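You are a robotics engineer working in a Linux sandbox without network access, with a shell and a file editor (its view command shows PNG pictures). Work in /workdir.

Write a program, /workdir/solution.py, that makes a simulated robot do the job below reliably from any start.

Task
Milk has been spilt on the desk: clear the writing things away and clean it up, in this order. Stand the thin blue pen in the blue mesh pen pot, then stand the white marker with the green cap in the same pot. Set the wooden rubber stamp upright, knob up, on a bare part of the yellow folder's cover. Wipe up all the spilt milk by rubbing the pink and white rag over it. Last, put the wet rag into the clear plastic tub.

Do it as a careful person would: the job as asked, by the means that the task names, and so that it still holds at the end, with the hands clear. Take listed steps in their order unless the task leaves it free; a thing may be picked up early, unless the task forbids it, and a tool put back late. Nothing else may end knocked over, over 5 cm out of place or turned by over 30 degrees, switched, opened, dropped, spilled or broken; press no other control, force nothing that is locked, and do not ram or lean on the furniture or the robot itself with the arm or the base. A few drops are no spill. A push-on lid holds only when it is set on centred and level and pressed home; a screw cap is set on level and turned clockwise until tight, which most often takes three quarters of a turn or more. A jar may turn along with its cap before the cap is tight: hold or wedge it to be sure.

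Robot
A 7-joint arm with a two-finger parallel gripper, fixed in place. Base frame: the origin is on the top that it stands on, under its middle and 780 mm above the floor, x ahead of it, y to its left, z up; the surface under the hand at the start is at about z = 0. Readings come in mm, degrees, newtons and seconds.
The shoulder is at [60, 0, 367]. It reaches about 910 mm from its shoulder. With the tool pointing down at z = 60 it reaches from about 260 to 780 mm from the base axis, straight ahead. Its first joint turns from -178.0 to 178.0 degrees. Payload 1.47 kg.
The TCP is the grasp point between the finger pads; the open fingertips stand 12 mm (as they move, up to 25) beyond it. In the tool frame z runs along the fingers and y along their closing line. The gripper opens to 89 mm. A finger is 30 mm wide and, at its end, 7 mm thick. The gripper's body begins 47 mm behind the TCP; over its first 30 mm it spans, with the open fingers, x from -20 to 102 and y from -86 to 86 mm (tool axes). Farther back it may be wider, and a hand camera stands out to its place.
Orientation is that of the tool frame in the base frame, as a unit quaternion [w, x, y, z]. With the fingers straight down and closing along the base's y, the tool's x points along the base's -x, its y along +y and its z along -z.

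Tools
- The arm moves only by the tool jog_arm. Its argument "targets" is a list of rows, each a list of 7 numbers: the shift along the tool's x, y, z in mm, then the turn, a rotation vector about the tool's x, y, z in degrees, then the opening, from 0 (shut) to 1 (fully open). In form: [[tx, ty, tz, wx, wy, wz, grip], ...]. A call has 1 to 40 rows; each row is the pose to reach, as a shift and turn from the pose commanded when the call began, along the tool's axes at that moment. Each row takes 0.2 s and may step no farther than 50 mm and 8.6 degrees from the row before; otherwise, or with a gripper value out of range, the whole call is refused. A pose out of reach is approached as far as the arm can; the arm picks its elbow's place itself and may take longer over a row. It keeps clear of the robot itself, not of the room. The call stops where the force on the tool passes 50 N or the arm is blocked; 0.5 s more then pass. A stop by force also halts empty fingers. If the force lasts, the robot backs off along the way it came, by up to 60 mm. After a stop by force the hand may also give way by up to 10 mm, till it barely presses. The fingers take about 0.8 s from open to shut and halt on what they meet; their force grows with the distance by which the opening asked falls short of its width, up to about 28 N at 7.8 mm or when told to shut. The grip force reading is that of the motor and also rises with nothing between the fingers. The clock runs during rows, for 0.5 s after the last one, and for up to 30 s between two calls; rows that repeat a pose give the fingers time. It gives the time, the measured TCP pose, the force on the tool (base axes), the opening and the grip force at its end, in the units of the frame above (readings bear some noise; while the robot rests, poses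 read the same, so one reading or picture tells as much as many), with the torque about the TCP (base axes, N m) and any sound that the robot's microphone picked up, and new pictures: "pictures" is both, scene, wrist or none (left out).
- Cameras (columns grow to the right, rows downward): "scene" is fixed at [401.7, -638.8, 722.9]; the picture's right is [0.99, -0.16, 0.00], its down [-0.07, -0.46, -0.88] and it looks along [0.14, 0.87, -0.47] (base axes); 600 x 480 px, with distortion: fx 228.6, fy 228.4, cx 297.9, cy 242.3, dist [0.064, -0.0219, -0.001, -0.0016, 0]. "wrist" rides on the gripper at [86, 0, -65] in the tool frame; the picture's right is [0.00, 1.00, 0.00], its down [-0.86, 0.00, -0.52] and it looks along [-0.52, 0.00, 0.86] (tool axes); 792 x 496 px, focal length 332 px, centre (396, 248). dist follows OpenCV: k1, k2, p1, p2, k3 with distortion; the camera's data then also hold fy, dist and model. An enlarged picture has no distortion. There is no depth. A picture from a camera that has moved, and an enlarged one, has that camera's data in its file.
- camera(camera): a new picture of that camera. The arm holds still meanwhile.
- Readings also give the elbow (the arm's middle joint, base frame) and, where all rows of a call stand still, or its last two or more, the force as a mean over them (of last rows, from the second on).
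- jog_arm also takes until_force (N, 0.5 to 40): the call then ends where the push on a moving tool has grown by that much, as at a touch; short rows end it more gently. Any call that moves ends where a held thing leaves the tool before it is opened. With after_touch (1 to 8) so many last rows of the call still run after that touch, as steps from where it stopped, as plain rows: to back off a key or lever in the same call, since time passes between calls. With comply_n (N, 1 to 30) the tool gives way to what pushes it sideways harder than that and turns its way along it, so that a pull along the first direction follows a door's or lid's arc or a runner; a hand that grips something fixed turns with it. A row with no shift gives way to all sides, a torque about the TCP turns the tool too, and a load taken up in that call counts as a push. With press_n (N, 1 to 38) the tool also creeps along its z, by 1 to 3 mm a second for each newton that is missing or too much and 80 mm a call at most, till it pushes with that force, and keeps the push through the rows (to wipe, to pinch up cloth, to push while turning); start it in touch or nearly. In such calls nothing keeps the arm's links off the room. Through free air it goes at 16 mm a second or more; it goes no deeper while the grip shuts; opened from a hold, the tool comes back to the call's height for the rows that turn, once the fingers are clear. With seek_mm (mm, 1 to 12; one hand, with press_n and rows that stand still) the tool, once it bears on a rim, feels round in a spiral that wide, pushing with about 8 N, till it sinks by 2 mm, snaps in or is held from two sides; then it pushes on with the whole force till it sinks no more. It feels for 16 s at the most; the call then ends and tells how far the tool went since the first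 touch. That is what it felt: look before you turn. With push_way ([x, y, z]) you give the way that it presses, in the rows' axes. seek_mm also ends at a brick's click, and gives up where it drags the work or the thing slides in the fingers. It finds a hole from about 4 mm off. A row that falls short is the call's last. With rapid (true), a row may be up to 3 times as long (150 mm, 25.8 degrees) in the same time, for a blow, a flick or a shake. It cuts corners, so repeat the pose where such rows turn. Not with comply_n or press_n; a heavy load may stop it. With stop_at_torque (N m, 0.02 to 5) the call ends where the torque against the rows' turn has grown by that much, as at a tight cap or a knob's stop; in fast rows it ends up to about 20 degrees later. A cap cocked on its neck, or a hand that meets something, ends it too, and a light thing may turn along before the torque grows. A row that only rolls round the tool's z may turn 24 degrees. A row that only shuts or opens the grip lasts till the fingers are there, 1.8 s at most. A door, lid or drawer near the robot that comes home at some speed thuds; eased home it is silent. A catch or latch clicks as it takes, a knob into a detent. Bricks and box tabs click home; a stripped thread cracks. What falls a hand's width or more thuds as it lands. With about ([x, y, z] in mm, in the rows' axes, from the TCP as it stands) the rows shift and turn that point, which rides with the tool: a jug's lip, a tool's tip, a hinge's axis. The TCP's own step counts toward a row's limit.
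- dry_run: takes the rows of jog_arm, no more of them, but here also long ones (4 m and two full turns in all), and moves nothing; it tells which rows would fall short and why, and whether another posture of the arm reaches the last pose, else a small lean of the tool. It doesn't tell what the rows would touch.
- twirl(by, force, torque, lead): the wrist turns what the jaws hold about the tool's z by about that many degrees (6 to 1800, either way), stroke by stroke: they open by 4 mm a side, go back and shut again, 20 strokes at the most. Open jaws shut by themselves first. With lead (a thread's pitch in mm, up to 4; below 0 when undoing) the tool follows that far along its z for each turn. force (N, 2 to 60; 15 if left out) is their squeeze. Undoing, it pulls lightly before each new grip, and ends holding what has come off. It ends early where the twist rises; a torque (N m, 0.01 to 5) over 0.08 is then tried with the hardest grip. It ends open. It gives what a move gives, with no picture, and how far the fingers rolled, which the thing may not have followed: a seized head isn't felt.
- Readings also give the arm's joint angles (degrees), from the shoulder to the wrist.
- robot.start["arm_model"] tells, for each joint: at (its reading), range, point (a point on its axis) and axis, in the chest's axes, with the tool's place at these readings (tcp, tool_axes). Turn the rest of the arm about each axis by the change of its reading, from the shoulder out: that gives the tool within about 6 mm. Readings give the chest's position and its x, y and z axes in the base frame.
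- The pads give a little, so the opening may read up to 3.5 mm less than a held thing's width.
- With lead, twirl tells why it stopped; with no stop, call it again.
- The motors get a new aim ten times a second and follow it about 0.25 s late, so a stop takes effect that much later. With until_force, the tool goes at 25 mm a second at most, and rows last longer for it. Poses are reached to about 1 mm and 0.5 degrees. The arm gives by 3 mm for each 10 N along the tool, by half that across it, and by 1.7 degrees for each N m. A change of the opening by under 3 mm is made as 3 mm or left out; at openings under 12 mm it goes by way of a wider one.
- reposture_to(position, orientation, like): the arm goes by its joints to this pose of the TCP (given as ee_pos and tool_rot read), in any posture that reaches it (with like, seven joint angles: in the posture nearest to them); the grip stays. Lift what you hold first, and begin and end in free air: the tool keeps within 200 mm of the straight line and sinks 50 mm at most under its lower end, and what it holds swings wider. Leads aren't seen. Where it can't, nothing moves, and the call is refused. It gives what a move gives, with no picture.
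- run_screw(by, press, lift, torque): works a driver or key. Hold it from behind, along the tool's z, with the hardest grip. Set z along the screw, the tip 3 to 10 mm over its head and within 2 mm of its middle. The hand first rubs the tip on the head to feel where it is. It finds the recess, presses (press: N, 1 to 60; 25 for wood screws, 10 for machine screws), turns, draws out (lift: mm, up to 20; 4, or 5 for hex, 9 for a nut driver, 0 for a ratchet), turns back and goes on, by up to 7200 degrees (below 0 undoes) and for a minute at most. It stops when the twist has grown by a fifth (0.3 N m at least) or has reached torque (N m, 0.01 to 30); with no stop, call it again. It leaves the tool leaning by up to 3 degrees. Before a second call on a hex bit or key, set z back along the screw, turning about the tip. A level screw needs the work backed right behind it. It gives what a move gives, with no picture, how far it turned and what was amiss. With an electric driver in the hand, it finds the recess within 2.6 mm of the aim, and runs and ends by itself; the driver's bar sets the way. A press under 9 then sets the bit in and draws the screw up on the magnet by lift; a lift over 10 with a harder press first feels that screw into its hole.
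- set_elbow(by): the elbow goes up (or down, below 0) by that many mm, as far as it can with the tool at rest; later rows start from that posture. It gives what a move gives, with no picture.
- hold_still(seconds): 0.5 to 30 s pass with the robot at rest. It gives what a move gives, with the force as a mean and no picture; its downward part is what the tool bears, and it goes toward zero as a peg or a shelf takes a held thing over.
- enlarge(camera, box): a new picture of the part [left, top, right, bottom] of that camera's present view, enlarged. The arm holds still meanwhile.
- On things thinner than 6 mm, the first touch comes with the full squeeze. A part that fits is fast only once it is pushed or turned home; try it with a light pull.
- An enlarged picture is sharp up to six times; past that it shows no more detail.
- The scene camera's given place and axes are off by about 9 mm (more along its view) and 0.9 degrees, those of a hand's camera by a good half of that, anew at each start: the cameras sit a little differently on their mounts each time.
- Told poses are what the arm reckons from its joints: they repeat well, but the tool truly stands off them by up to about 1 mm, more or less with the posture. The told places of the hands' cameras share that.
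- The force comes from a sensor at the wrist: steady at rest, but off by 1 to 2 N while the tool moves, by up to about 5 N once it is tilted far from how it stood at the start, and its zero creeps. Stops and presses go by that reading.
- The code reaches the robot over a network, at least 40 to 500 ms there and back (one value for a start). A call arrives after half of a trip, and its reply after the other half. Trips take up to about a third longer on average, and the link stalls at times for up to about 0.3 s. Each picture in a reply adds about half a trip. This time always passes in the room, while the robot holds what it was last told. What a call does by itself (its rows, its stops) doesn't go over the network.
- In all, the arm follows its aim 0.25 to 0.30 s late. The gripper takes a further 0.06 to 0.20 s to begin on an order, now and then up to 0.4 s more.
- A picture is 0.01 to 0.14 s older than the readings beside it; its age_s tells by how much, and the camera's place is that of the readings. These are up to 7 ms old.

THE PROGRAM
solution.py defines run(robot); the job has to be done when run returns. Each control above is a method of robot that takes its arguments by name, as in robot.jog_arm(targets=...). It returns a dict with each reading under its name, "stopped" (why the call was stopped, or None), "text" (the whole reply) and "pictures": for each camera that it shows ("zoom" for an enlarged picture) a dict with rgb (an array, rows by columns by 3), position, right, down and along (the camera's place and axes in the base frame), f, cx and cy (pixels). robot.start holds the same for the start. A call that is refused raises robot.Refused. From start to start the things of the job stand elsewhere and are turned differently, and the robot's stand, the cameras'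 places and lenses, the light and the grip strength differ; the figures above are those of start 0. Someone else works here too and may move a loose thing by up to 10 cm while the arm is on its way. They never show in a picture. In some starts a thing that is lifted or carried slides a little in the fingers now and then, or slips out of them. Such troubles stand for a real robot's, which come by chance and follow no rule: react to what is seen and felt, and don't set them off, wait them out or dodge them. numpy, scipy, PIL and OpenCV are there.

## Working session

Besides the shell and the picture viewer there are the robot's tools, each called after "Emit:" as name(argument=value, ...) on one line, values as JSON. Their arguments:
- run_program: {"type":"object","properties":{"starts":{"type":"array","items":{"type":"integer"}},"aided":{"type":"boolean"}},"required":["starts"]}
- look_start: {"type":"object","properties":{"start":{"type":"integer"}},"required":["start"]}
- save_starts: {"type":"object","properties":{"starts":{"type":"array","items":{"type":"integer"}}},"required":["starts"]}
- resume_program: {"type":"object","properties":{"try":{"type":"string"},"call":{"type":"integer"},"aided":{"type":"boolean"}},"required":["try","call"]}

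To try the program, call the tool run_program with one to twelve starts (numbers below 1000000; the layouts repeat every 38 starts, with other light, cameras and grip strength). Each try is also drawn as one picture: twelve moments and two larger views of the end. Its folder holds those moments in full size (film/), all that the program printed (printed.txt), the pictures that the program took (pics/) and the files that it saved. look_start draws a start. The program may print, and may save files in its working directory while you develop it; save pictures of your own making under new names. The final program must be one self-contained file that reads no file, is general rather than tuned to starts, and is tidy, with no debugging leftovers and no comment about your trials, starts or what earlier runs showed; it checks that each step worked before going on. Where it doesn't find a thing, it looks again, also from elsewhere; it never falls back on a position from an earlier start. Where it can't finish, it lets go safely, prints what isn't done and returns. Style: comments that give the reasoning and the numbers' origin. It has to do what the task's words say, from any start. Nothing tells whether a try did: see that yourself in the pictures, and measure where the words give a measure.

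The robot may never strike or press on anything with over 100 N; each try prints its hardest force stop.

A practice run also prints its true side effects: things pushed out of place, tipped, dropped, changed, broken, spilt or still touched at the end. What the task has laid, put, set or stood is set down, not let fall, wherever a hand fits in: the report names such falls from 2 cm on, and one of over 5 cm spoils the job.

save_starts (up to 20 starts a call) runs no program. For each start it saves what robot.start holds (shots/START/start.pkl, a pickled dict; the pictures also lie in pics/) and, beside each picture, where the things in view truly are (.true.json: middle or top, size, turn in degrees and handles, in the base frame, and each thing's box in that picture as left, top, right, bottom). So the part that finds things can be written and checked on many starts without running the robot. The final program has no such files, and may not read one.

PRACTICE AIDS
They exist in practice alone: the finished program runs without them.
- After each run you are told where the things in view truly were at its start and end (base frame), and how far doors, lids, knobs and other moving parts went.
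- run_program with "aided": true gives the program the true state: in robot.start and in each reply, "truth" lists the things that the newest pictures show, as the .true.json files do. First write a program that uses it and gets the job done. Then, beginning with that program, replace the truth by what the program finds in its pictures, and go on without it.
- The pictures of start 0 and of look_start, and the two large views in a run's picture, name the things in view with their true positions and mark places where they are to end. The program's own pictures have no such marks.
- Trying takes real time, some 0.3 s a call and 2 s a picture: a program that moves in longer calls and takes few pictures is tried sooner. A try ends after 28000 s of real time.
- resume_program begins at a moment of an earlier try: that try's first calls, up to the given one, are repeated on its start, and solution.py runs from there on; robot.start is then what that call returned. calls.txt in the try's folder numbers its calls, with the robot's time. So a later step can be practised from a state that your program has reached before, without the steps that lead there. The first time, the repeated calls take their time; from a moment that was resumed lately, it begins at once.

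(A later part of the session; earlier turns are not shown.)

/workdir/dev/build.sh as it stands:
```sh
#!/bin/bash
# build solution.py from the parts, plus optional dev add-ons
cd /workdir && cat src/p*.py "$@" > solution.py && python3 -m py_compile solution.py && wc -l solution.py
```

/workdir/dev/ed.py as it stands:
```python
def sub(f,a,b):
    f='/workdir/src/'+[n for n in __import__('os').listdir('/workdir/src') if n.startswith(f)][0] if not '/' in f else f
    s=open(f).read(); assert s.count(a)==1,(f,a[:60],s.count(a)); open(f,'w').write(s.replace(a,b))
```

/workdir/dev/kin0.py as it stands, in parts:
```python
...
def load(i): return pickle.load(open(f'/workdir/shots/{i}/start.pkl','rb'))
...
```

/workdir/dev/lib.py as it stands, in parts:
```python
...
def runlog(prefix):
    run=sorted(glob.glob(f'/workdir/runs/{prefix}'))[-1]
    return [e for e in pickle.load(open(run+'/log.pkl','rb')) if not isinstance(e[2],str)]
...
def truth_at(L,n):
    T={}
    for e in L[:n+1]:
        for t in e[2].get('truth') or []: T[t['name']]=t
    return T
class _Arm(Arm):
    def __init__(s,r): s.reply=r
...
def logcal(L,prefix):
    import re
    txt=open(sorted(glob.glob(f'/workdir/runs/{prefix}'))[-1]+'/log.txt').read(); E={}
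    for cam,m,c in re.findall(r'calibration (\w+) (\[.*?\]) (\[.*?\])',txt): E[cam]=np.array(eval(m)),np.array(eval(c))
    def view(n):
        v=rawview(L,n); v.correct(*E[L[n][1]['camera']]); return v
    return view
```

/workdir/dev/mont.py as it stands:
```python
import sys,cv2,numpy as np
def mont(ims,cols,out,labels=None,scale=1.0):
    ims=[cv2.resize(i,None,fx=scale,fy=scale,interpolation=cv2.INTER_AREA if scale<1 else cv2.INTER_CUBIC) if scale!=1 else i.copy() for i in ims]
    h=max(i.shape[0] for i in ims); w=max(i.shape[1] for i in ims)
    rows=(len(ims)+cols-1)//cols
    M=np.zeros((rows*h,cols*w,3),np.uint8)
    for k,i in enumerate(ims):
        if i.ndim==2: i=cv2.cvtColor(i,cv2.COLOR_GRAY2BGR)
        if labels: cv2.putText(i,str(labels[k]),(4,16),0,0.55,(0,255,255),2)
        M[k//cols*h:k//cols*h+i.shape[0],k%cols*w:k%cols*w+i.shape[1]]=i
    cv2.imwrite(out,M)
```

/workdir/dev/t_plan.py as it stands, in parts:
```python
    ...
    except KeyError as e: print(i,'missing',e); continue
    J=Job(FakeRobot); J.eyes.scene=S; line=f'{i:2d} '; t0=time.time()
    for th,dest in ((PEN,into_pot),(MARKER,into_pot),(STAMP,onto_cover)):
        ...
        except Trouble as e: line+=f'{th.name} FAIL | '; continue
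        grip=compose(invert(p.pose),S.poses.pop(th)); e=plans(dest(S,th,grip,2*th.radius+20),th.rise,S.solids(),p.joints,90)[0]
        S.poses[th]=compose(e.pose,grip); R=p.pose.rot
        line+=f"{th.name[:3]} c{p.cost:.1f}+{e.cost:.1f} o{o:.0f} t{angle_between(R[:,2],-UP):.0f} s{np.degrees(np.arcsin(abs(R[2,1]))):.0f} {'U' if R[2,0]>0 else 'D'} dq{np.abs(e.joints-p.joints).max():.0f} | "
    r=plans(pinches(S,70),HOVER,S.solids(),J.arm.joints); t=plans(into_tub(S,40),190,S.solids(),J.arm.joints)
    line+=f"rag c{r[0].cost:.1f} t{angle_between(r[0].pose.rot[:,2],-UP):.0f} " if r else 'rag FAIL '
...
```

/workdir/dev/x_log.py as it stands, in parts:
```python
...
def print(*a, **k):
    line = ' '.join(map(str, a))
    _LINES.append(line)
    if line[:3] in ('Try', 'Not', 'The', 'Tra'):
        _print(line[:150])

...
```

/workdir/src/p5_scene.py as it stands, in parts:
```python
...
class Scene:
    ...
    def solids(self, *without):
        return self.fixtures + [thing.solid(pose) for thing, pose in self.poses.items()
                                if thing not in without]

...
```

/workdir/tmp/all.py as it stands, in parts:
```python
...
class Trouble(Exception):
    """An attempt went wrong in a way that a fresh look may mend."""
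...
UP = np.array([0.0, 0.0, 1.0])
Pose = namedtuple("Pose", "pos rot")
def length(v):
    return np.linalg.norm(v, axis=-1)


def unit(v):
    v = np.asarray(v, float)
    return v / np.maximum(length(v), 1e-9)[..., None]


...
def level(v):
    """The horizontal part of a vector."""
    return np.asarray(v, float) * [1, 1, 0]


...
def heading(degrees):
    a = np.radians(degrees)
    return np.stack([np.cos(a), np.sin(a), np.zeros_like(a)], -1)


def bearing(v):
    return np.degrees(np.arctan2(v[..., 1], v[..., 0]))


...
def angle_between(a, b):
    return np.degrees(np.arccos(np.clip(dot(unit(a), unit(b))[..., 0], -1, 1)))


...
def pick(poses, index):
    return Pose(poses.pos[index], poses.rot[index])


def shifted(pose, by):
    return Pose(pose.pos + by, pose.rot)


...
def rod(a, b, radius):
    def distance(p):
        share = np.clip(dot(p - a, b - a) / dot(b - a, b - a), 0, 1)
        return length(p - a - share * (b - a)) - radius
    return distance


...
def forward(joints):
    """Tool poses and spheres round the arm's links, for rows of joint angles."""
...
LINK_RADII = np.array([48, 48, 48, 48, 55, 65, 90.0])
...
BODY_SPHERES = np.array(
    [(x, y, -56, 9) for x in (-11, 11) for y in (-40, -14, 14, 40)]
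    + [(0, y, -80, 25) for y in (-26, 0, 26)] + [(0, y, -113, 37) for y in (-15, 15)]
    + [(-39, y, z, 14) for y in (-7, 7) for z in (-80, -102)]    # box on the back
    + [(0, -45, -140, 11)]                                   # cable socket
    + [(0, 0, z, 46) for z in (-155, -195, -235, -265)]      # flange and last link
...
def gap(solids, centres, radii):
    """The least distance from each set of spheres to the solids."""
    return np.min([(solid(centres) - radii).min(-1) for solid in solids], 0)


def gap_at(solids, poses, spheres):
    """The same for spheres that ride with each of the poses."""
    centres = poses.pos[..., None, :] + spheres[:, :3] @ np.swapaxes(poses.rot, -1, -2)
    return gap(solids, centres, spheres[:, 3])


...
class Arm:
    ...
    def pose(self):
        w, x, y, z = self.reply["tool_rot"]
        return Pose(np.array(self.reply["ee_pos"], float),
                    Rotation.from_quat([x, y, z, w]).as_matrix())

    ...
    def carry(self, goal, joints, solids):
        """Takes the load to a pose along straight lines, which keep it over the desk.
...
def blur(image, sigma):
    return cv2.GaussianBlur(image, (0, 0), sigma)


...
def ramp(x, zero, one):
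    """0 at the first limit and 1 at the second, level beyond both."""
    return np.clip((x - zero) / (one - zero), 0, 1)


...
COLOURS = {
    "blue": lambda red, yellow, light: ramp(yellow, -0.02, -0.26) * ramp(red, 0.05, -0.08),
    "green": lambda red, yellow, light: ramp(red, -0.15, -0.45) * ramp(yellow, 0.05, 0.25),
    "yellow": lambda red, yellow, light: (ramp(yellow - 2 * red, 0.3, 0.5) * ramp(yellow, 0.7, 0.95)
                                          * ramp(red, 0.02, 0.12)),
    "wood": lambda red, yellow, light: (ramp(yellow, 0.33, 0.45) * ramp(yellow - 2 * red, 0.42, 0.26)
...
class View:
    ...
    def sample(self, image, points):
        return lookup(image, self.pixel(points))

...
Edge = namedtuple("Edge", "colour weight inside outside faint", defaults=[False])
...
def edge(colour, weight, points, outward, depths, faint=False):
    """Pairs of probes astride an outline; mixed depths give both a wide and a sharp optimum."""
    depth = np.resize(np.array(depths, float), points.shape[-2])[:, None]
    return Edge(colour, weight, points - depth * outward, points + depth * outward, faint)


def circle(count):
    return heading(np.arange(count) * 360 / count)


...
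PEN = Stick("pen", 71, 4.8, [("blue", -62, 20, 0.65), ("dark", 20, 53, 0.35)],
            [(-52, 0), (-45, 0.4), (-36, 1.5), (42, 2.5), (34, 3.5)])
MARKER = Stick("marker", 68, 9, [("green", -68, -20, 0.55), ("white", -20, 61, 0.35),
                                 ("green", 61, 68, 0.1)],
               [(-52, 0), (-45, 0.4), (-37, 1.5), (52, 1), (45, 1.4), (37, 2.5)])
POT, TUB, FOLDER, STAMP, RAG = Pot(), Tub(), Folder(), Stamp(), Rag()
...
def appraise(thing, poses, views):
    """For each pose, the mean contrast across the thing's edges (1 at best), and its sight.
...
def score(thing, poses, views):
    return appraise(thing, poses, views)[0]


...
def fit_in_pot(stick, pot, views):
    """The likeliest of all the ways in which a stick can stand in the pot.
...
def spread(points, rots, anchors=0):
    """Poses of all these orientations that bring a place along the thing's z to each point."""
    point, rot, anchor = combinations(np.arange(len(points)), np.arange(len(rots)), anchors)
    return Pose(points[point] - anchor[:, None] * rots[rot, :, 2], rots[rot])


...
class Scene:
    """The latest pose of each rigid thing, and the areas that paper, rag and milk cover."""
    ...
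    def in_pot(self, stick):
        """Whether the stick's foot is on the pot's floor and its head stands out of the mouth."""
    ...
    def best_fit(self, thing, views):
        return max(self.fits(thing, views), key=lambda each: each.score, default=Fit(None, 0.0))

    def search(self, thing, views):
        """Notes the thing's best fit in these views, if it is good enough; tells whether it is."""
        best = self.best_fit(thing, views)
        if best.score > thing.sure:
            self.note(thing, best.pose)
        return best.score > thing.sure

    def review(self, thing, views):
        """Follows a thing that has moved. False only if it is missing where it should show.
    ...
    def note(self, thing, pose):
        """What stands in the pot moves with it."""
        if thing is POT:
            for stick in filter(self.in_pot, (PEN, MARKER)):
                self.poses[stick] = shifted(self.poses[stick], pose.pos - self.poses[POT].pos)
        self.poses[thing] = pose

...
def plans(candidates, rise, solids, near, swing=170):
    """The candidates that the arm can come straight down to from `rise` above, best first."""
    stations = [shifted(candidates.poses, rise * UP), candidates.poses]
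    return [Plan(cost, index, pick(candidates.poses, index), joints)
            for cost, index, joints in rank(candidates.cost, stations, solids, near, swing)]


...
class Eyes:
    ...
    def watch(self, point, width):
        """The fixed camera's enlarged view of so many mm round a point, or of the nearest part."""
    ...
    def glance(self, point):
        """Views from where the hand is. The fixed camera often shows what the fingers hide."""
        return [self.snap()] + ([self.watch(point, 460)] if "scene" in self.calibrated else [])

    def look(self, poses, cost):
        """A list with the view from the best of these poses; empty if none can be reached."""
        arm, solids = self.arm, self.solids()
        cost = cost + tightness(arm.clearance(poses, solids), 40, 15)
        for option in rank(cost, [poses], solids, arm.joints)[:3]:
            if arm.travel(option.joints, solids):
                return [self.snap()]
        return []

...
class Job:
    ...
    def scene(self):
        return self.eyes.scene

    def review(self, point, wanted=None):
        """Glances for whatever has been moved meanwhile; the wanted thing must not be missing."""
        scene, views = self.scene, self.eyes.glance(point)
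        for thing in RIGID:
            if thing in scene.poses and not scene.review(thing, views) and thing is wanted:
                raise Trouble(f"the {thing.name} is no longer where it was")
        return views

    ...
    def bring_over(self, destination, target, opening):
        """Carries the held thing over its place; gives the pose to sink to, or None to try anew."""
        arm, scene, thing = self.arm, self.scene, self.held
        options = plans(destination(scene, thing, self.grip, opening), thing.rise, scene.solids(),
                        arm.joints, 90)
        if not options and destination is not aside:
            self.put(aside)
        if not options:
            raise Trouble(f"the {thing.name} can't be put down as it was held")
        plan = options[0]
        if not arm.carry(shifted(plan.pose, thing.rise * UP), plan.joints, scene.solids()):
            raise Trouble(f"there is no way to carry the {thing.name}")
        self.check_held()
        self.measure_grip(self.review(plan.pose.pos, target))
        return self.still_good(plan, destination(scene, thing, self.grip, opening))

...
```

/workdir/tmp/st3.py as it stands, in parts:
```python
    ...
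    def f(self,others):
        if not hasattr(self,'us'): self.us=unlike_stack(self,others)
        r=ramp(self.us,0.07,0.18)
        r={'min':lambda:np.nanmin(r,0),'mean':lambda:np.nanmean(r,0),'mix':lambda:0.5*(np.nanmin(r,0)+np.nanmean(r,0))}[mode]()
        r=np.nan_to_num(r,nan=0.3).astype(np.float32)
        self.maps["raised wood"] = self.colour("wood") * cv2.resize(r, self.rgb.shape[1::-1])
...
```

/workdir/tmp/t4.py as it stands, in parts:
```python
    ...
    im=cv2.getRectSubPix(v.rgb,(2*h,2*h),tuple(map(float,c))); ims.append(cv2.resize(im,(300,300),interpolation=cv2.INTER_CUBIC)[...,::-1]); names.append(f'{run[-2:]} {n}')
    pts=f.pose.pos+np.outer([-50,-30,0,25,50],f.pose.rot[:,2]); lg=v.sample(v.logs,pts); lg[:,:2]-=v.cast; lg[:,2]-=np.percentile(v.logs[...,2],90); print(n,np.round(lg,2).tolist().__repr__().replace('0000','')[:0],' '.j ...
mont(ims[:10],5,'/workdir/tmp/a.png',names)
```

View /workdir/tmp/a.png

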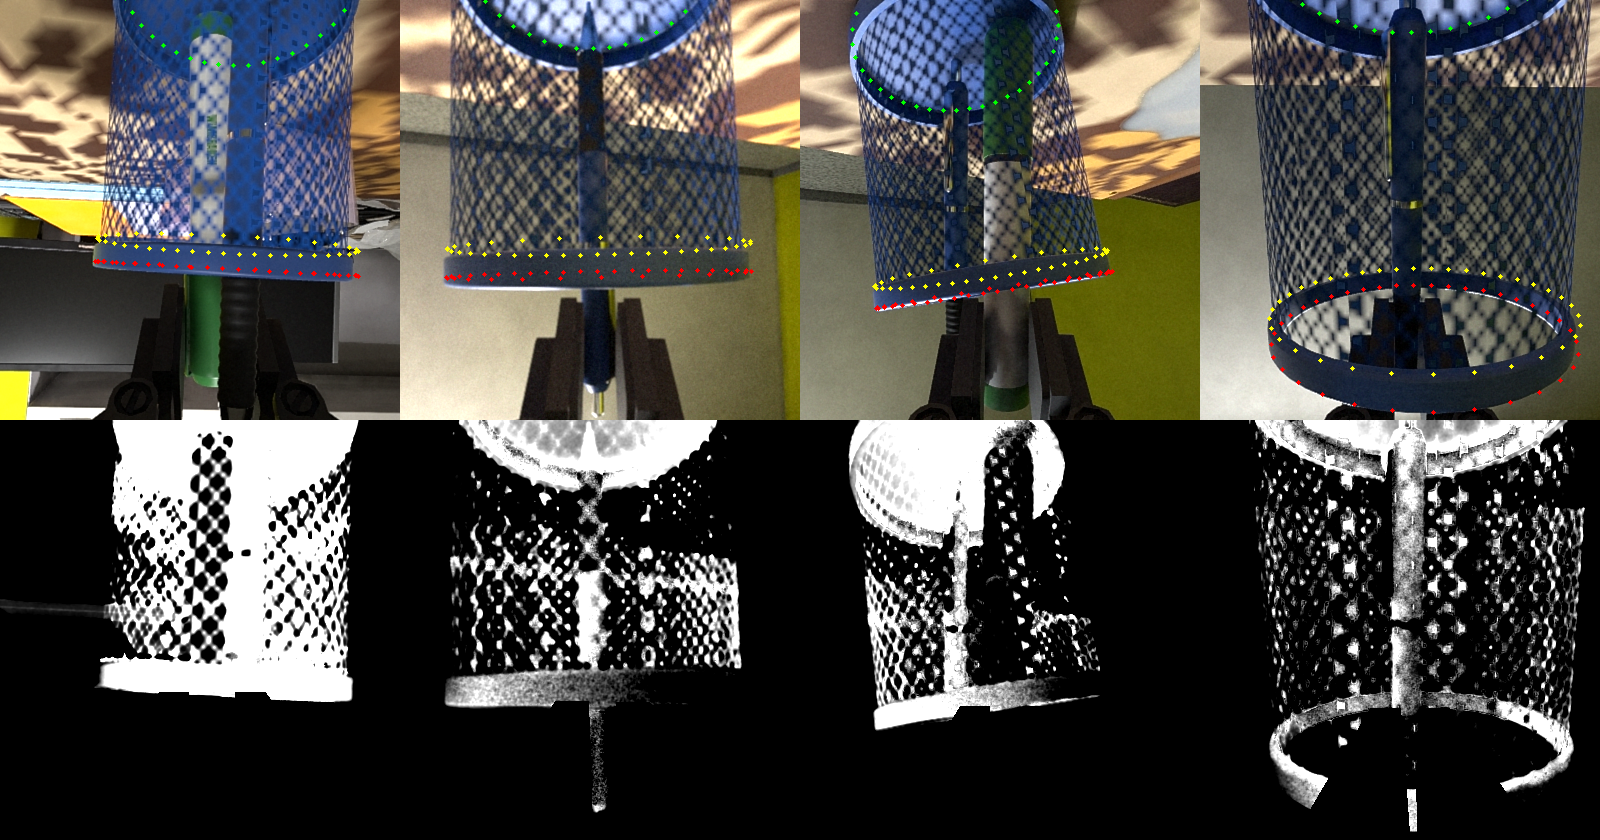

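```bash
cd /workdir && python3 - <<'E'
import sys; sys.path.insert(0,'/workdir/dev')
from ed import sub
sub('p4','''    # An empty pot scores up to 0.35 and a stick in it from 0.5 on; 0.12 puts that on the usual scale.
    scores, axes = 0.12, poses.rot[:, None, :, 2]
    for colour, begin, end, weight in stick.bands:
''','''    scores, axes = stick.pot_allowance, poses.rot[:, None, :, 2]
    for colour, begin, end, _ in stick.bands:
''')
sub('p4','scores = scores + weight * total / np.maximum(sight, 1.3)','scores = scores + total / np.maximum(sight, 1.3) / len(stick.bands)')
sub('p4','''    def __init__(self, name, half, radius, bands, holds):
        self.name, self.half, self.radius = name, half, radius
''','''    def __init__(self, name, half, radius, bands, holds, pot_allowance):
        self.name, self.half, self.radius = name, half, radius
        self.pot_allowance = pot_allowance      # makes up for the contrast that is lost in the pot
''')
sub('p4','(42, 2.5), (34, 3.5)])','(42, 2.5), (34, 3.5)], 0.13)')
sub('p4','(45, 1.4), (37, 2.5)])','(45, 1.4), (37, 2.5)], 0.27)')
sub('p5','''    def on_bare_cover(self, stamp):''','''    def pot_is_there(self, views):
        """From close by, the pot is told best by its blue floor; a held stick hides up to a third."""
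        floor = self.poses[POT].pos + np.vstack([radius * circle(12) for radius in (14, 22, 30)])
        return sum((view.sample(view.colour("blue"), floor) - 0.4 * view.sample(view.clear, floor)).sum()
                   for view in views) > -2

    def on_bare_cover(self, stamp):''')
sub('p8','''        if target is not None:
            aimed_at = scene.poses[target].pos
            self.review(aimed_at + 60 * UP, target)
            if length(scene.poses[target].pos - aimed_at) > 15:
                raise Trouble(f"the {target.name} has moved away")
''','''        if target is POT and not scene.pot_is_there(self.eyes.glance(scene.poses[POT].pos)):
            self.raise_alarm(POT)
''')
sub('p8','''                raise Trouble(f"the {thing.name} is no longer where it was")
        return views
''','''                self.raise_alarm(thing)
        return views

    def raise_alarm(self, thing):
        """A thing seems to be gone. If a survey has put it back at the same place, that is believed."""
        earlier, self.missed[thing] = self.missed.get(thing), self.scene.poses[thing].pos
        if earlier is None or length(earlier - self.missed[thing]) > 10:
            raise Trouble(f"the {thing.name} is no longer where it was")
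''')
sub('p8','''        self.rounds = 0 ''','''        self.missed = {}        # where each thing has last been missed
        self.rounds = 0 ''')
sub('p5','''        if old > thing.sure + 0.1:
            return True
''','''        if max(old, *(score(thing, pick(self.poses[thing], None), [view]) for view in views)) \\
                > thing.sure + 0.1:
            return True
''')
sub('p7','''        scene = self.scene
        for _ in range(2):
            best = scene.best_fit(thing, scene.survey)
''','''        scene = self.scene
        if scene.in_pot(thing):      # it stays there unless it shows elsewhere; another may hide it
            scene.search(thing, scene.survey)
            return
        for _ in range(2):
            best = scene.best_fit(thing, scene.survey)
''')
sub('p7','''            scene.poses[thing] = best.pose
''','''            scene.note(thing, best.pose)
''')
sub('p5','''        if isinstance(thing, Stick) and self.in_pot(thing):
            return True''','''        if self.in_pot(thing):
            return True''')
sub('p5','''        if stick not in self.poses or POT not in self.poses:''','''        if not isinstance(stick, Stick) or stick not in self.poses or POT not in self.poses:''')
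sub('p8','''        if thing not in seen or not arrived(thing):
''','''        if thing not in seen or not arrived(thing):
            del scene.poses[thing]
''')
E
cat > tmp/t5.py <<'E'
import sys; sys.path.insert(0,'dev')
from lib import *
run='013_start41';L=runlog(run); view=logcal(L,run); T=truth_at(L,len(L)); pot=Pose(level(T['pen pot']['centre']),np.eye(3))
for ns in ([100,102,104],[107,111,113],[104,111,121],[102,113,119]):
    V=[view(n) for n in ns]; print(ns,[(round(f.score,2),np.round(f.pose.pos)) for f in (fit_in_pot(s,pot,V) for s in (MARKER,PEN))])
for run,n in (('013_start0',79),('013_start47',46),('013_start41',94),('013_start41',46),('012_start43',90),('012_start0',44)):
    L=runlog(run); view=logcal(L,run); T=truth_at(L,n); S=Scene.__new__(Scene); out=[]
    for off in np.vstack([[0,0,0],50*circle(6)]):
        S.poses={POT:Pose(level(T['pen pot']['centre'])+off,np.eye(3))}; out.append(int(S.pot_is_there([view(n),view(n+1)])))
    print(run,out)
E
python3 tmp/t5.py; python3 tmp/t3.py; dev/build.sh dev/x_log.py
```

```text
[100, 102, 104] [(np.float64(0.76), array([ 410., -441.,   63.])), (np.float64(0.54), array([ 403., -428.,   67.]))]
[107, 111, 113] [(np.float64(0.81), array([ 405., -450.,   68.])), (np.float64(0.74), array([ 396., -434.,   63.]))]
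[104, 111, 121] [(np.float64(0.65), array([ 410., -441.,   63.])), (np.float64(0.53), array([ 410., -425.,   69.]))]
[102, 113, 119] [(np.float64(0.8), array([ 410., -441.,   63.])), (np.float64(0.56), array([ 398., -431.,   66.]))]
013_start0 [1, 1, 1, 1, 1, 1, 1]
013_start47 [1, 1, 1, 1, 0, 0, 1]
013_start41 [1, 0, 1, 0, 0, 1, 0]
013_start41 [1, 1, 1, 0, 0, 1, 0]
012_start43 [1, 0, 0, 0, 0, 1, 1]
012_start0 [1, 0, 1, 1, 0, 0, 0]
012_start0 1 min [0.64 6.09 0.38 0.11] max [0.71 8.32 0.39 0.23]
012_start41 0 min [ 0.35 99.    0.37  0.1 ] max [ 0.35 99.    0.37  0.22]
012_start41 1 min [0.69 5.75 0.37 0.21] max [0.69 5.75 0.37 0.21]
012_start39 0 min [ 0.37 99.    0.32  0.09] max [ 0.44 99.    0.39  0.19]
012_start39 1 min [0.71 2.71 0.35 0.16] max [0.73 6.19 0.44 0.17]
012_start43 0 min [ 0.39 99.    0.36  0.1 ] max [ 0.44 99.    0.4   0.22]
012_start43 1 min [0.58 1.94 0.36 0.14] max [0.63 2.72 0.41 0.2 ]
73 0 min [ 0.31 99.    0.35  0.14] max [ 0.39 99.    0.4   0.25]
40 0 min [ 0.29 99.    0.36  0.13] max [ 0.35 99.    0.4   0.25]
58 0 min [ 0.29 99.    0.36  0.1 ] max [ 0.33 99.    0.46  0.19]
45 0 min [ 0.35 99.    0.35  0.12] max [ 0.35 99.    0.35  0.19]
72 0 min [ 0.32 99.    0.34  0.12] max [ 0.32 99.    0.34  0.28]
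2118 solution.py
```

```bash
cd /workdir && cat > tmp/t7.py <<'E'
import sys; sys.path.insert(0,'dev')
from lib import *
COLOURS['mesh']=lambda red,yellow,light: np.maximum(ramp(blur(np.abs(light-blur(light,3)),3),0.04,0.09),COLOURS['blue'](red,yellow,light))
class Close:
    def edges(self,eye):
        outward=circle(24); R=POT.radius
        yield edge("blue",0.2,R*outward+2*UP,outward,[4,8])
        rim=R*outward+98*UP; across=unit(np.cross(np.cross(UP,outward),eye[:,None]-rim))
        across=across*np.sign(across[...,2:])
        yield Edge("blue",0.3,rim-3*UP,rim+4*across,True)
        d=length(level(eye)); a=np.degrees(np.arccos(np.minimum(R/d,1)))
        for s in (1,-1):
            n=heading(bearing(eye)+s*a)[:,None]
            yield edge("mesh",0.25,R*n+np.linspace(10,85,12)[:,None]*UP,n,[4,6,9])
C=Close(); ims=[]
for run,n in (('013_start0',79),('013_start0',110),('013_start47',46),('013_start47',71),('013_start41',94),('013_start41',46),('012_start43',90),('012_start0',44),('013_start0',44)):
    L=runlog(run); view=logcal(L,run); T=truth_at(L,n); v=view(n); pot=level(T['pen pot']['centre'])
    def local(p): 
        s,c=appraise(C,spread(p+np.vstack([[0,0,0],3*circle(6)]),np.eye(3)[None]),[v]); return s.max(),c[0]
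    offs=[local(pot+o) for o in np.vstack([35*circle(8),50*circle(8),80*circle(8)])]
    print(run,n,'%.2f %.2f'%local(pot),np.array(offs)[:,0].reshape(3,8).max(1), v.place-pot)
    ims.append(cv2.resize(cv2.cvtColor((v.colour('mesh')*255).astype(np.uint8),cv2.COLOR_GRAY2BGR),None,fx=.4,fy=.4)); ims.append(cv2.resize(v.rgb[...,::-1],None,fx=.4,fy=.4))
mont(ims[8:],5,'/workdir/tmp/a.png',['']*10)
E
python3 tmp/t7.py
```

```text
013_start0 79 0.61 0.76 [0.44 0.34 0.3 ] [  19.23 -110.59   98.24]
013_start0 110 0.64 0.78 [0.43 0.32 0.3 ] [  19.38 -112.14   97.22]
013_start47 46 0.53 0.69 [0.36 0.33 0.19] [-34.48  92.01  96.13]
013_start47 71 0.61 0.69 [0.2  0.2  0.13] [-3.04 97.19 96.7 ]
013_start41 94 0.59 0.85 [0.3  0.25 0.19] [  3.64 122.02  99.77]
013_start41 46 0.66 0.65 [0.36 0.18 0.21] [55.89 74.71 60.86]
012_start43 90 0.02 0.02 [0.07 0.07 0.09] [ 31.97 -41.7  221.4 ]
012_start0 44 0.27 0.15 [0.14 0.11 0.17] [  9.77  10.31 232.41]
013_start0 44 0.13 0.07 [0.1  0.06 0.21] [  6.18   1.87 233.44]
```

View /workdir/tmp/a.png

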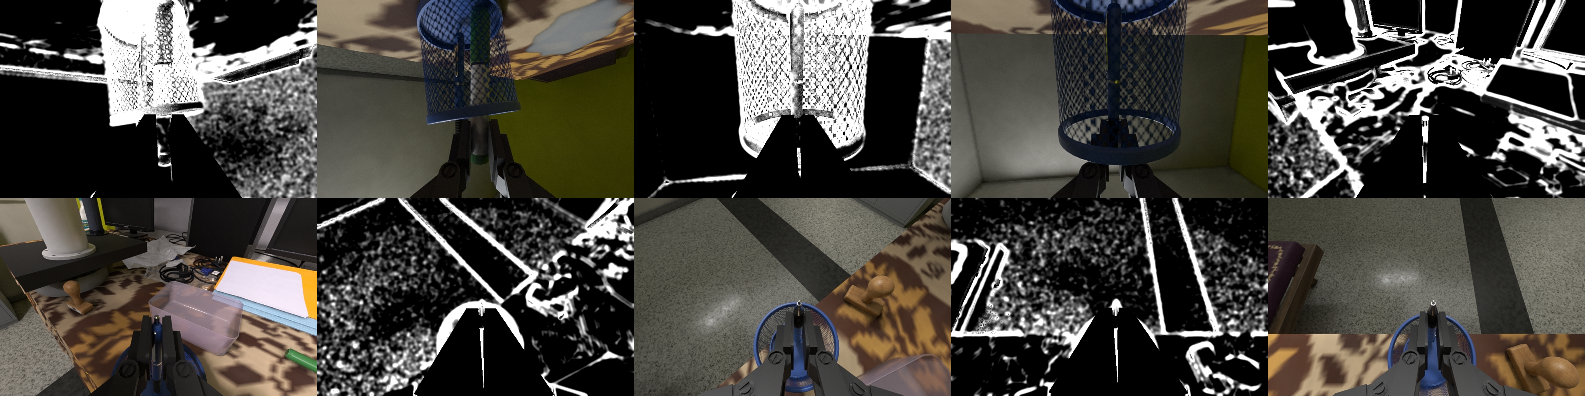

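```bash
cd /workdir && python3 - <<'E'
import sys; sys.path.insert(0,'/workdir/dev')
from ed import sub
s=open('/workdir/src/p5_scene.py').read()
a=s.index('    def pot_is_there'); b=s.index('    def on_bare_cover')
open('/workdir/src/p5_scene.py','w').write(s[:a]+s[b:])
sub('p8','''        if target is POT and not scene.pot_is_there(self.eyes.glance(scene.poses[POT].pos)):
            self.raise_alarm(POT)
''','''        if target is not None:      # the hand's camera is too close now to make it out
            aimed_at = scene.poses[target].pos
            if not scene.review(target, [self.eyes.watch(aimed_at, 460)]):
                self.raise_alarm(target)
            if length(scene.poses[target].pos - aimed_at) > 15:
                raise Trouble(f"the {target.name} has moved away")
''')
sub('p8','''        plan = options[0]
        if not arm.carry(shifted(plan.pose, thing.rise * UP), plan.joints, scene.solids()):
            raise Trouble(f"there is no way to carry the {thing.name}")
''','''        plan = self.eyes.in_plain_view(options, thing.rise)
        if not arm.carry(shifted(plan.pose, thing.rise * UP), plan.joints, scene.solids()):
            raise Trouble(f"there is no way to carry the {thing.name}")
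''')
sub('p7','''    def look(self, poses, cost):''','''    def blocking(self, plan, rise):
        """How far (0 to 1) the arm hides what is under the hand from the fixed camera."""
        sight = [rod(np.array(self.fixed["position"]), plan.pose.pos * [1, 1, 0.4], 0)]
        tool, links = forward([plan.joints])
        return np.mean([ramp(min(gap(sight, links - drop, LINK_RADII),
                                 gap_at(sight, shifted(tool, -drop), BODY_SPHERES)), 35, -15)
                        for drop in (0, rise * UP)])

    def in_plain_view(self, options, rise):
        """The best of the plans, counting it against them if they block the fixed camera."""
        return min(options[:300], key=lambda plan: plan.cost + 4 * self.blocking(plan, rise))

    def look(self, poses, cost):''')
E
python3 - <<'E'
s=open('/workdir/dev/t_plan.py').read()
s=s.replace("""e=plans(dest(S,th,grip,2*th.radius+20),th.rise,S.solids(),p.joints,90)[0]""","""O=plans(dest(S,th,grip,2*th.radius+20),th.rise,S.solids(),p.joints,90); e=J.eyes.in_plain_view(O,th.rise); blk=f'b{J.eyes.blocking(O[0],th.rise):.1f}>{J.eyes.blocking(e,th.rise):.1f}'""")
s=s.replace("J=Job(FakeRobot); J.eyes.scene=S;","J=Job(FakeRobot); J.eyes.scene=S; J.eyes.fixed=pickle.load(open(f'shots/{i}/start.pkl','rb'))['pictures']['scene'];")
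s=s.replace(""" o{o:.0f} t{angle_between(R[:,2],-UP):.0f} s{np.degrees(np.arcsin(abs(R[2,1]))):.0f} {'U' if R[2,0]>0 else 'D'} dq{np.abs(e.joints-p.joints).max():.0f} | ""","""{'U' if R[2,0]>0 else 'D'} dq{np.abs(e.joints-p.joints).max():.0f} {blk}| """)
s=s.replace("    r=plans(pinches","    if os.environ.get('SHORT'): print(line,flush=True); pickle.dump({t.name:p for t,p in S.poses.items()},open(f'tmp/poses{i}.pkl','wb')); continue\n    r=plans(pinches")
open('/workdir/dev/t_plan.py','w').write(s)
E
(SHORT=1 python3 dev/t_plan.py $(seq 0 18) > tmp/pa.txt & SHORT=1 python3 dev/t_plan.py $(seq 19 37) > tmp/pb.txt; wait); cat tmp/pa.txt tmp/pb.txt
```

```text
 0 pen c2.9+2.4U dq88 b0.0>0.0| mar c0.2+4.8D dq109 b0.5>0.5| sta c0.1+1.2D dq99 b0.3>0.0| 
 1 pen c0.8+1.3U dq74 b0.0>0.0| mar c0.4+5.9D dq69 b0.0>0.0| sta c0.2+0.9D dq84 b0.1>0.0| 
 2 pen c0.7+1.3U dq80 b0.0>0.0| mar c0.2+7.8D dq98 b0.3>0.0| sta c1.6+0.8D dq79 b0.0>0.0| 
 3 pen c3.5+3.6U dq75 b0.1>0.1| mar c0.4+5.5D dq138 b0.1>0.1| sta c0.4+0.6D dq64 b0.0>0.0| 
 4 pen c2.8+2.4U dq65 b0.9>0.0| mar c0.5+6.4D dq99 b0.0>0.0| sta c0.3+1.0D dq87 b0.0>0.0| 
 5 pen c0.4+3.2D dq116 b0.9>0.0| mar c0.3+4.8U dq130 b0.3>0.3| sta c0.5+0.7D dq68 b0.0>0.0| 
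 6 pen c2.6+3.1U dq63 b1.0>0.0| mar c1.2+8.4U dq83 b0.5>0.0| sta c0.2+0.9D dq84 b0.6>0.0| 
 7 pen c0.7+1.1U dq74 b0.0>0.0| mar c0.2+4.6D dq102 b0.1>0.1| sta c0.4+0.8D dq79 b0.0>0.0| 
 8 pen c3.6+2.7U dq71 b0.0>0.0| mar c0.1+3.8D dq86 b0.9>0.9| sta c0.3+0.8D dq75 b0.6>0.0| 
 9 pen c0.3+1.3U dq86 b0.0>0.0| mar c0.3+5.0D dq75 b0.0>0.0| sta c0.2+1.1D dq95 b0.3>0.0| 
10 pen c0.4+1.4U dq73 b0.0>0.0| mar c2.3+6.7D dq82 b0.0>0.0| sta c0.3+1.7D dq107 b1.0>0.0| 
11 pen c2.9+2.0D dq59 b0.0>0.0| mar c0.3+9.7D dq116 b0.4>0.0| sta c0.3+0.7D dq74 b0.0>0.0| 
12 pen c0.4+1.1U dq72 b0.0>0.0| mar c1.7+5.9U dq67 b1.0>0.0| sta c0.1+0.8D dq80 b0.0>0.0| 
13 pen c0.2+1.1D dq79 b0.2>0.2| mar c0.4+5.9D dq136 b0.0>0.0| sta c0.1+1.0D dq87 b0.0>0.0| 
14 pen c0.8+1.2U dq81 b0.0>0.0| mar c0.3+4.9U dq97 b0.5>0.5| sta c0.1+0.8D dq79 b0.0>0.0| 
15 pen c0.9+1.0U dq68 b0.0>0.0| mar c0.7+5.3U dq115 b0.1>0.1| sta c0.1+0.5D dq65 b0.0>0.0| 
16 pen c1.0+1.6U dq91 b0.9>0.0| mar c0.4+7.4D dq120 b0.7>0.0| sta c0.3+0.6D dq68 b0.0>0.0| 
17 pen c2.0+3.3D dq153 b1.0>0.0| mar c1.4+7.2D dq135 b0.6>0.0| sta c0.3+0.6D dq62 b0.0>0.0| 
18 pen c1.8+2.7D dq134 b0.5>0.2| mar c2.3+7.0D dq146 b0.0>0.0| sta c0.4+0.8D dq77 b0.0>0.0| 
19 pen c0.8+1.3U dq69 b0.0>0.0| mar c1.4+4.9U dq87 b0.1>0.1| sta c0.2+0.7D dq74 b0.0>0.0| 
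20 pen c3.8+1.5D dq76 b0.5>0.0| mar c2.1+5.4U dq68 b0.0>0.0| sta c0.1+0.6D dq66 b0.0>0.0| 
21 pen c0.2+1.6D dq76 b0.0>0.0| mar c0.8+7.0U dq112 b0.0>0.0| sta c0.1+0.2D dq33 b0.0>0.0| 
22 pen c3.3+1.9U dq108 b0.0>0.0| mar c0.2+6.4D dq104 b0.0>0.0| sta c0.1+0.8D dq80 b0.5>0.0| 
23 pen c3.4+2.6U dq64 b0.0>0.0| mar c1.3+4.6D dq86 b0.5>0.5| sta c1.5+1.0D dq90 b0.8>0.0| 
24 pen c0.4+1.1U dq78 b0.0>0.0| mar c0.5+5.4D dq103 b0.5>0.5| sta c0.1+0.7D dq76 b0.0>0.0| 
25 pen c0.4+1.6D dq96 b0.0>0.0| mar c0.2+7.1D dq93 b1.0>0.0| sta c0.1+0.5D dq63 b0.6>0.0| 
26 pen c0.2+1.9D dq95 b0.2>0.0| mar c1.0+5.1U dq124 b0.0>0.0| sta c0.3+0.6D dq65 b0.0>0.0| 
27 pen c3.1+2.1U dq113 b0.0>0.0| mar c0.5+7.5D dq132 b0.8>0.0| sta c0.1+0.8D dq82 b0.3>0.0| 
28 pen c3.0+2.7U dq118 b0.0>0.0| mar c1.2+4.2U dq88 b0.4>0.4| sta c0.7+1.4D dq98 b0.1>0.0| 
29 pen c4.4+6.2U dq150 b1.0>0.0| mar c0.2+3.8D dq83 b0.4>0.4| sta c0.0+0.7D dq75 b0.0>0.0| 
30 pen c3.3+2.0U dq111 b0.0>0.0| mar c0.2+7.4D dq101 b0.6>0.0| sta c0.3+0.8D dq78 b0.0>0.0| 
31 pen c2.9+1.5U dq80 b0.0>0.0| mar c0.2+4.2D dq87 b0.3>0.1| sta c0.2+1.0D dq90 b0.4>0.0| 
32 pen c2.1+2.0D dq113 b0.0>0.0| mar c0.2+6.8D dq135 b0.6>0.4| sta c0.1+0.5D dq64 b0.0>0.0| 
33 pen c2.5+3.2D dq110 b0.9>0.0| mar c0.4+4.8U dq134 b0.0>0.0| sta c0.1+0.7D dq75 b0.0>0.0| 
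34 pen c1.8+2.9D dq128 b0.3>0.0| mar c0.9+8.1D dq141 b0.0>0.0| sta c0.4+0.6D dq69 b0.0>0.0| 
35 pen c1.7+2.2D dq103 b0.0>0.0| mar c0.1+7.7D dq96 b0.4>0.0| sta c3.0+1.0D dq82 b0.6>0.0| 
36 pen c1.8+1.4U dq70 b0.2>0.0| mar c1.2+4.4D dq97 b0.0>0.0| sta c0.1+0.9D dq84 b0.3>0.0| 
37 pen c0.3+1.4U dq93 b0.0>0.0| mar c0.1+6.5D dq85 b0.0>0.0| sta c0.2+0.5D dq64 b0.0>0.0| 
```

```bash
cd /workdir && dev/build.sh dev/x_log.py
```

```text
2128 solution.py
```

Emit:
run_program(starts=[0,41,47], aided=true)

```text
start 0: the program ran to its end; ended at 477 s after 286 calls; force stops 0; side effects: pen pot tipped; pen pot was pushed out of place; picture: runs/014_start0/film.png
truly, at the start (base frame, mm): pen middle [765.0, -99.0, 5.0], turned -153.0 degrees; pen pot middle [550.0, -91.0, 49.0], turned -139.0 degrees; marker pen middle [677.0, 70.0, 9.0], turned 126.0 degrees; rubber stamp middle [406.0, -73.0, 39.0], turned -75.0 degrees; yellow folder middle [603.0, 370.0, 25.0], turned 6.0 degrees; pink rag middle [867.0, 219.0, 8.0], its own corners [[801.0, 137.0, 1.0], [923.0, 185.0, 1.0], [942.0, 296.0, 5.0], [790.0, 297.0, 1.0]], 46% lying open; clear tub middle [505.0, 77.0, 30.0], turned -17.0 degrees
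truly, at the end (base frame, mm): marker pen middle [523.0, -248.0, -771.0], turned 125.0 degrees; rubber stamp middle [699.0, 338.0, 64.0], turned -76.0 degrees; yellow folder middle [603.0, 371.0, 25.0], turned 6.0 degrees; pink rag middle [492.0, 70.0, 21.0], its own corners [[494.0, 28.0, 5.0], [497.0, 73.0, 5.0], [477.0, 57.0, 5.0], [482.0, 75.0, 14.0]], 14% lying open; clear tub middle [505.0, 77.0, 30.0], turned -17.0 degrees; video lead middle [496.0, 307.0, 4.0]; bottom paper sheet middle [537.0, 338.0, 25.0], its own corners [[447.0, 226.0, 14.0], [642.0, 239.0, 15.0], [627.0, 450.0, 36.0], [432.0, 436.0, 35.0]], 100% lying open; top paper sheet middle [535.0, 339.0, 26.0], its own corners [[449.0, 224.0, 14.0], [644.0, 244.0, 16.0], [622.0, 454.0, 37.0], [427.0, 433.0, 35.0]], 100% lying open; middle paper sheet middle [534.0, 340.0, 26.0], its own corners [[452.0, 222.0, 14.0], [646.0, 249.0, 17.0], [617.0, 458.0, 37.0], [423.0, 431.0, 35.0]], 100% lying open; lower blue folder cover middle [612.0, 324.0, 16.0], turned to -0.0 degrees (shut 0.0, open 178.0); lower blue folder middle [613.0, 323.0, 14.0], turned 4.0 degrees; near lead plug middle [317.0, 259.0, 20.0], turned 125.0 degrees; crumpled plastic bag middle [312.0, 246.0, 4.0], its own corners [[209.0, 159.0, 7.0], [398.0, 169.0, 0.0], [416.0, 330.0, 1.0], [216.0, 328.0, 0.0]], 80% lying open; near power lead middle [296.0, 236.0, 6.0]; upper blue folder cover middle [605.0, 339.0, 21.0], turned to -0.0 degrees (shut 0.0, open 178.0); upper blue folder middle [605.0, 339.0, 19.0], turned 4.0 degrees
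truly, parts that move: computer power button slides from 0 (shut) to 2 (open) mm: -0 at the start, -0 to -0 on the way, -0 at the end; lower blue folder cover turns from 0 (shut) to 178 (open) degrees: -0 at the start, -0 to -0 on the way, -0 at the end; upper blue folder cover turns from 0 (shut) to 178 (open) degrees: -0 at the start, -0 to -0 on the way, -0 at the end; yellow folder cover turns from 0 (shut) to 178 (open) degrees: -0 at the start, -0 to -0 on the way, -0 at the end; left key slides from 0 (shut) to 3 (open) mm: -0 at the start, -0 to -0 on the way, -0 at the end; down key slides from 0 (shut) to 3 (open) mm: -0 at the start, -0 to -0 on the way, -0 at the end; right monitor screen turns from 0 (shut) to 16 (open) degrees: -0 at the start, -0 to -0 on the way, -0 at the end; right ctrl key slides from 0 (shut) to 3 (open) mm: 0 at the start, 0 to 0 on the way, 0 at the end
Trying again: the arm was stopped: stopped in row 9: the held thing left the tool; the commanded pose is now the measured one
Trying again: the arm was stopped: stopped in row 25: the arm was blocked (forearm on something outside); the commanded pose is now the measured one
The job is done.

start 41: the program ran to its end; ended at 306 s after 209 calls; force stops 0; side effects: none; picture: runs/014_start41/film.png
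truly, at the start (base frame, mm): pen middle [455.0, -582.0, 5.0], turned 124.0 degrees; pen pot middle [405.0, -429.0, 49.0], turned -155.0 degrees; marker pen middle [477.0, -357.0, 9.0], turned -22.0 degrees; rubber stamp middle [81.0, -177.0, 39.0], turned -45.0 degrees; yellow folder middle [653.0, -129.0, 25.0], turned -39.0 degrees; pink rag middle [732.0, -422.0, 8.0], its own corners [[628.0, -434.0, 1.0], [748.0, -486.0, 1.0], [840.0, -421.0, 5.0], [733.0, -313.0, 1.0]], 46% lying open; clear tub middle [205.0, -266.0, 30.0], turned -69.0 degrees; top paper sheet middle [583.0, -104.0, 26.0], its own corners [[440.0, -124.0, 14.0], [593.0, -247.0, 16.0], [725.0, -83.0, 37.0], [573.0, 40.0, 35.0]], 100% lying open; middle paper sheet middle [583.0, -102.0, 26.0], its own corners [[441.0, -127.0, 14.0], [597.0, -245.0, 17.0], [725.0, -77.0, 37.0], [569.0, 41.0, 35.0]], 100% lying open; bottom paper sheet middle [583.0, -105.0, 25.0], its own corners [[440.0, -120.0, 14.0], [588.0, -249.0, 15.0], [726.0, -90.0, 36.0], [579.0, 39.0, 35.0]], 100% lying open; video lead middle [533.0, -98.0, 4.0]; near lead plug middle [372.0, -6.0, 20.0], turned 80.0 degrees; near video lead plug middle [464.0, 13.0, 8.0], turned -143.0 degrees; far lead connector middle [495.0, -2.0, 9.0], turned -137.0 degrees; crumpled plastic bag middle [359.0, -11.0, 4.0], its own corners [[225.0, 0.0, 7.0], [365.0, -126.0, 0.0], [492.0, -26.0, 1.0], [350.0, 114.0, 0.0]], 80% lying open; near power lead middle [341.0, -7.0, 6.0]
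truly, at the end (base frame, mm): pen middle [390.0, -445.0, 72.0], turned -125.0 degrees; pen pot middle [405.0, -429.0, 49.0], turned -155.0 degrees; marker pen middle [422.0, -440.0, 72.0], turned -66.0 degrees; rubber stamp middle [81.0, -177.0, 39.0], turned -45.0 degrees; yellow folder middle [653.0, -129.0, 25.0], turned -39.0 degrees; pink rag middle [732.0, -422.0, 8.0], its own corners [[628.0, -434.0, 1.0], [748.0, -486.0, 1.0], [840.0, -421.0, 5.0], [733.0, -313.0, 1.0]], 46% lying open; clear tub middle [205.0, -266.0, 30.0], turned -69.0 degrees; near power lead middle [341.0, -7.0, 6.0]; near lead plug middle [372.0, -6.0, 20.0], turned 80.0 degrees; crumpled plastic bag middle [359.0, -11.0, 4.0], its own corners [[225.0, 0.0, 7.0], [365.0, -126.0, 0.0], [492.0, -26.0, 1.0], [350.0, 114.0, 0.0]], 80% lying open; video lead middle [533.0, -98.0, 4.0]; near lead connector middle [379.0, 52.0, 9.0], turned -129.0 degrees; near video lead plug middle [464.0, 13.0, 8.0], turned -143.0 degrees; top paper sheet middle [583.0, -104.0, 26.0], its own corners [[440.0, -124.0, 14.0], [593.0, -247.0, 16.0], [725.0, -83.0, 37.0], [573.0, 40.0, 35.0]], 100% lying open; bottom paper sheet middle [583.0, -105.0, 25.0], its own corners [[440.0, -120.0, 14.0], [588.0, -249.0, 15.0], [726.0, -90.0, 36.0], [579.0, 39.0, 35.0]], 100% lying open; middle paper sheet middle [583.0, -102.0, 26.0], its own corners [[441.0, -127.0, 14.0], [597.0, -245.0, 17.0], [725.0, -77.0, 37.0], [569.0, 41.0, 35.0]], 100% lying open
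truly, parts that move: computer power button slides from 0 (shut) to 2 (open) mm: -0 at the start, -0 to -0 on the way, -0 at the end; lower blue folder cover turns from 0 (shut) to 178 (open) degrees: -0 at the start, -0 to -0 on the way, -0 at the end; upper blue folder cover turns from 0 (shut) to 178 (open) degrees: -0 at the start, -0 to -0 on the way, -0 at the end; yellow folder cover turns from 0 (shut) to 178 (open) degrees: -0 at the start, -0 to -0 on the way, -0 at the end
Trying again: the stamp isn't in the fingers
Trying again: the stamp isn't in the fingers
Trying again: the stamp isn't in the fingers
Not done: set the stamp on the folder; wipe up the milk; put the rag into the tub

start 47: the program ran to its end; ended at 304 s after 177 calls; force stops 0; side effects: none; picture: runs/014_start47/film.png
truly, at the start (base frame, mm): pen middle [594.0, -110.0, 5.0], turned 6.0 degrees; pen pot middle [641.0, -20.0, 49.0], turned -39.0 degrees; marker pen middle [664.0, 125.0, 9.0], turned 142.0 degrees; rubber stamp middle [227.0, 82.0, 39.0], turned -101.0 degrees; yellow folder middle [603.0, 370.0, 25.0], turned 6.0 degrees; pink rag middle [867.0, 219.0, 8.0], its own corners [[801.0, 137.0, 1.0], [923.0, 185.0, 1.0], [942.0, 296.0, 5.0], [790.0, 297.0, 1.0]], 46% lying open; clear tub middle [500.0, 70.0, 30.0], turned 0.0 degrees
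truly, at the end (base frame, mm): pen middle [650.0, -44.0, 73.0], turned 101.0 degrees; pen pot middle [641.0, -20.0, 49.0], turned -39.0 degrees; marker pen middle [649.0, -20.0, 66.0], turned -54.0 degrees; rubber stamp middle [712.0, 340.0, 64.0], turned 25.0 degrees; yellow folder middle [603.0, 370.0, 25.0], turned 6.0 degrees; pink rag middle [504.0, 80.0, 21.0], its own corners [[485.0, 106.0, 5.0], [489.0, 82.0, 5.0], [502.0, 38.0, 5.0], [516.0, 95.0, 6.0]], 14% lying open; clear tub middle [500.0, 70.0, 30.0], turned 0.0 degrees; near lead plug middle [317.0, 259.0, 20.0], turned 125.0 degrees; video lead middle [496.0, 307.0, 4.0]; crumpled plastic bag middle [312.0, 246.0, 4.0], its own corners [[209.0, 159.0, 7.0], [398.0, 169.0, 0.0], [416.0, 330.0, 1.0], [216.0, 328.0, 0.0]], 80% lying open; near power lead middle [296.0, 236.0, 6.0]; near video lead plug middle [369.0, 337.0, 8.0], turned -98.0 degrees; top paper sheet middle [536.0, 339.0, 26.0], its own corners [[449.0, 223.0, 14.0], [644.0, 244.0, 16.0], [622.0, 454.0, 37.0], [427.0, 433.0, 35.0]], 100% lying open; middle paper sheet middle [535.0, 340.0, 26.0], its own corners [[452.0, 222.0, 14.0], [646.0, 248.0, 17.0], [617.0, 457.0, 37.0], [423.0, 431.0, 35.0]], 100% lying open; bottom paper sheet middle [537.0, 338.0, 25.0], its own corners [[446.0, 226.0, 14.0], [642.0, 239.0, 15.0], [628.0, 449.0, 36.0], [432.0, 436.0, 35.0]], 100% lying open; far lead connector middle [401.0, 349.0, 9.0], turned -92.0 degrees
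truly, parts that move: computer power button slides from 0 (shut) to 2 (open) mm: -0 at the start, -0 to -0 on the way, -0 at the end; lower blue folder cover turns from 0 (shut) to 178 (open) degrees: -0 at the start, -0 to -0 on the way, -0 at the end; upper blue folder cover turns from 0 (shut) to 178 (open) degrees: -0 at the start, -0 to -0 on the way, -0 at the end; yellow folder cover turns from 0 (shut) to 178 (open) degrees: -0 at the start, -0 to -0 on the way, -0 at the end; left key slides from 0 (shut) to 3 (open) mm: -0 at the start, -0 to -0 on the way, -0 at the end; down key slides from 0 (shut) to 3 (open) mm: -0 at the start, -0 to -0 on the way, -0 at the end; right monitor screen turns from 0 (shut) to 16 (open) degrees: -0 at the start, -0 to -0 on the way, -0 at the end; right ctrl key slides from 0 (shut) to 3 (open) mm: 0 at the start, 0 to 0 on the way, 0 at the end
The job is done.
```

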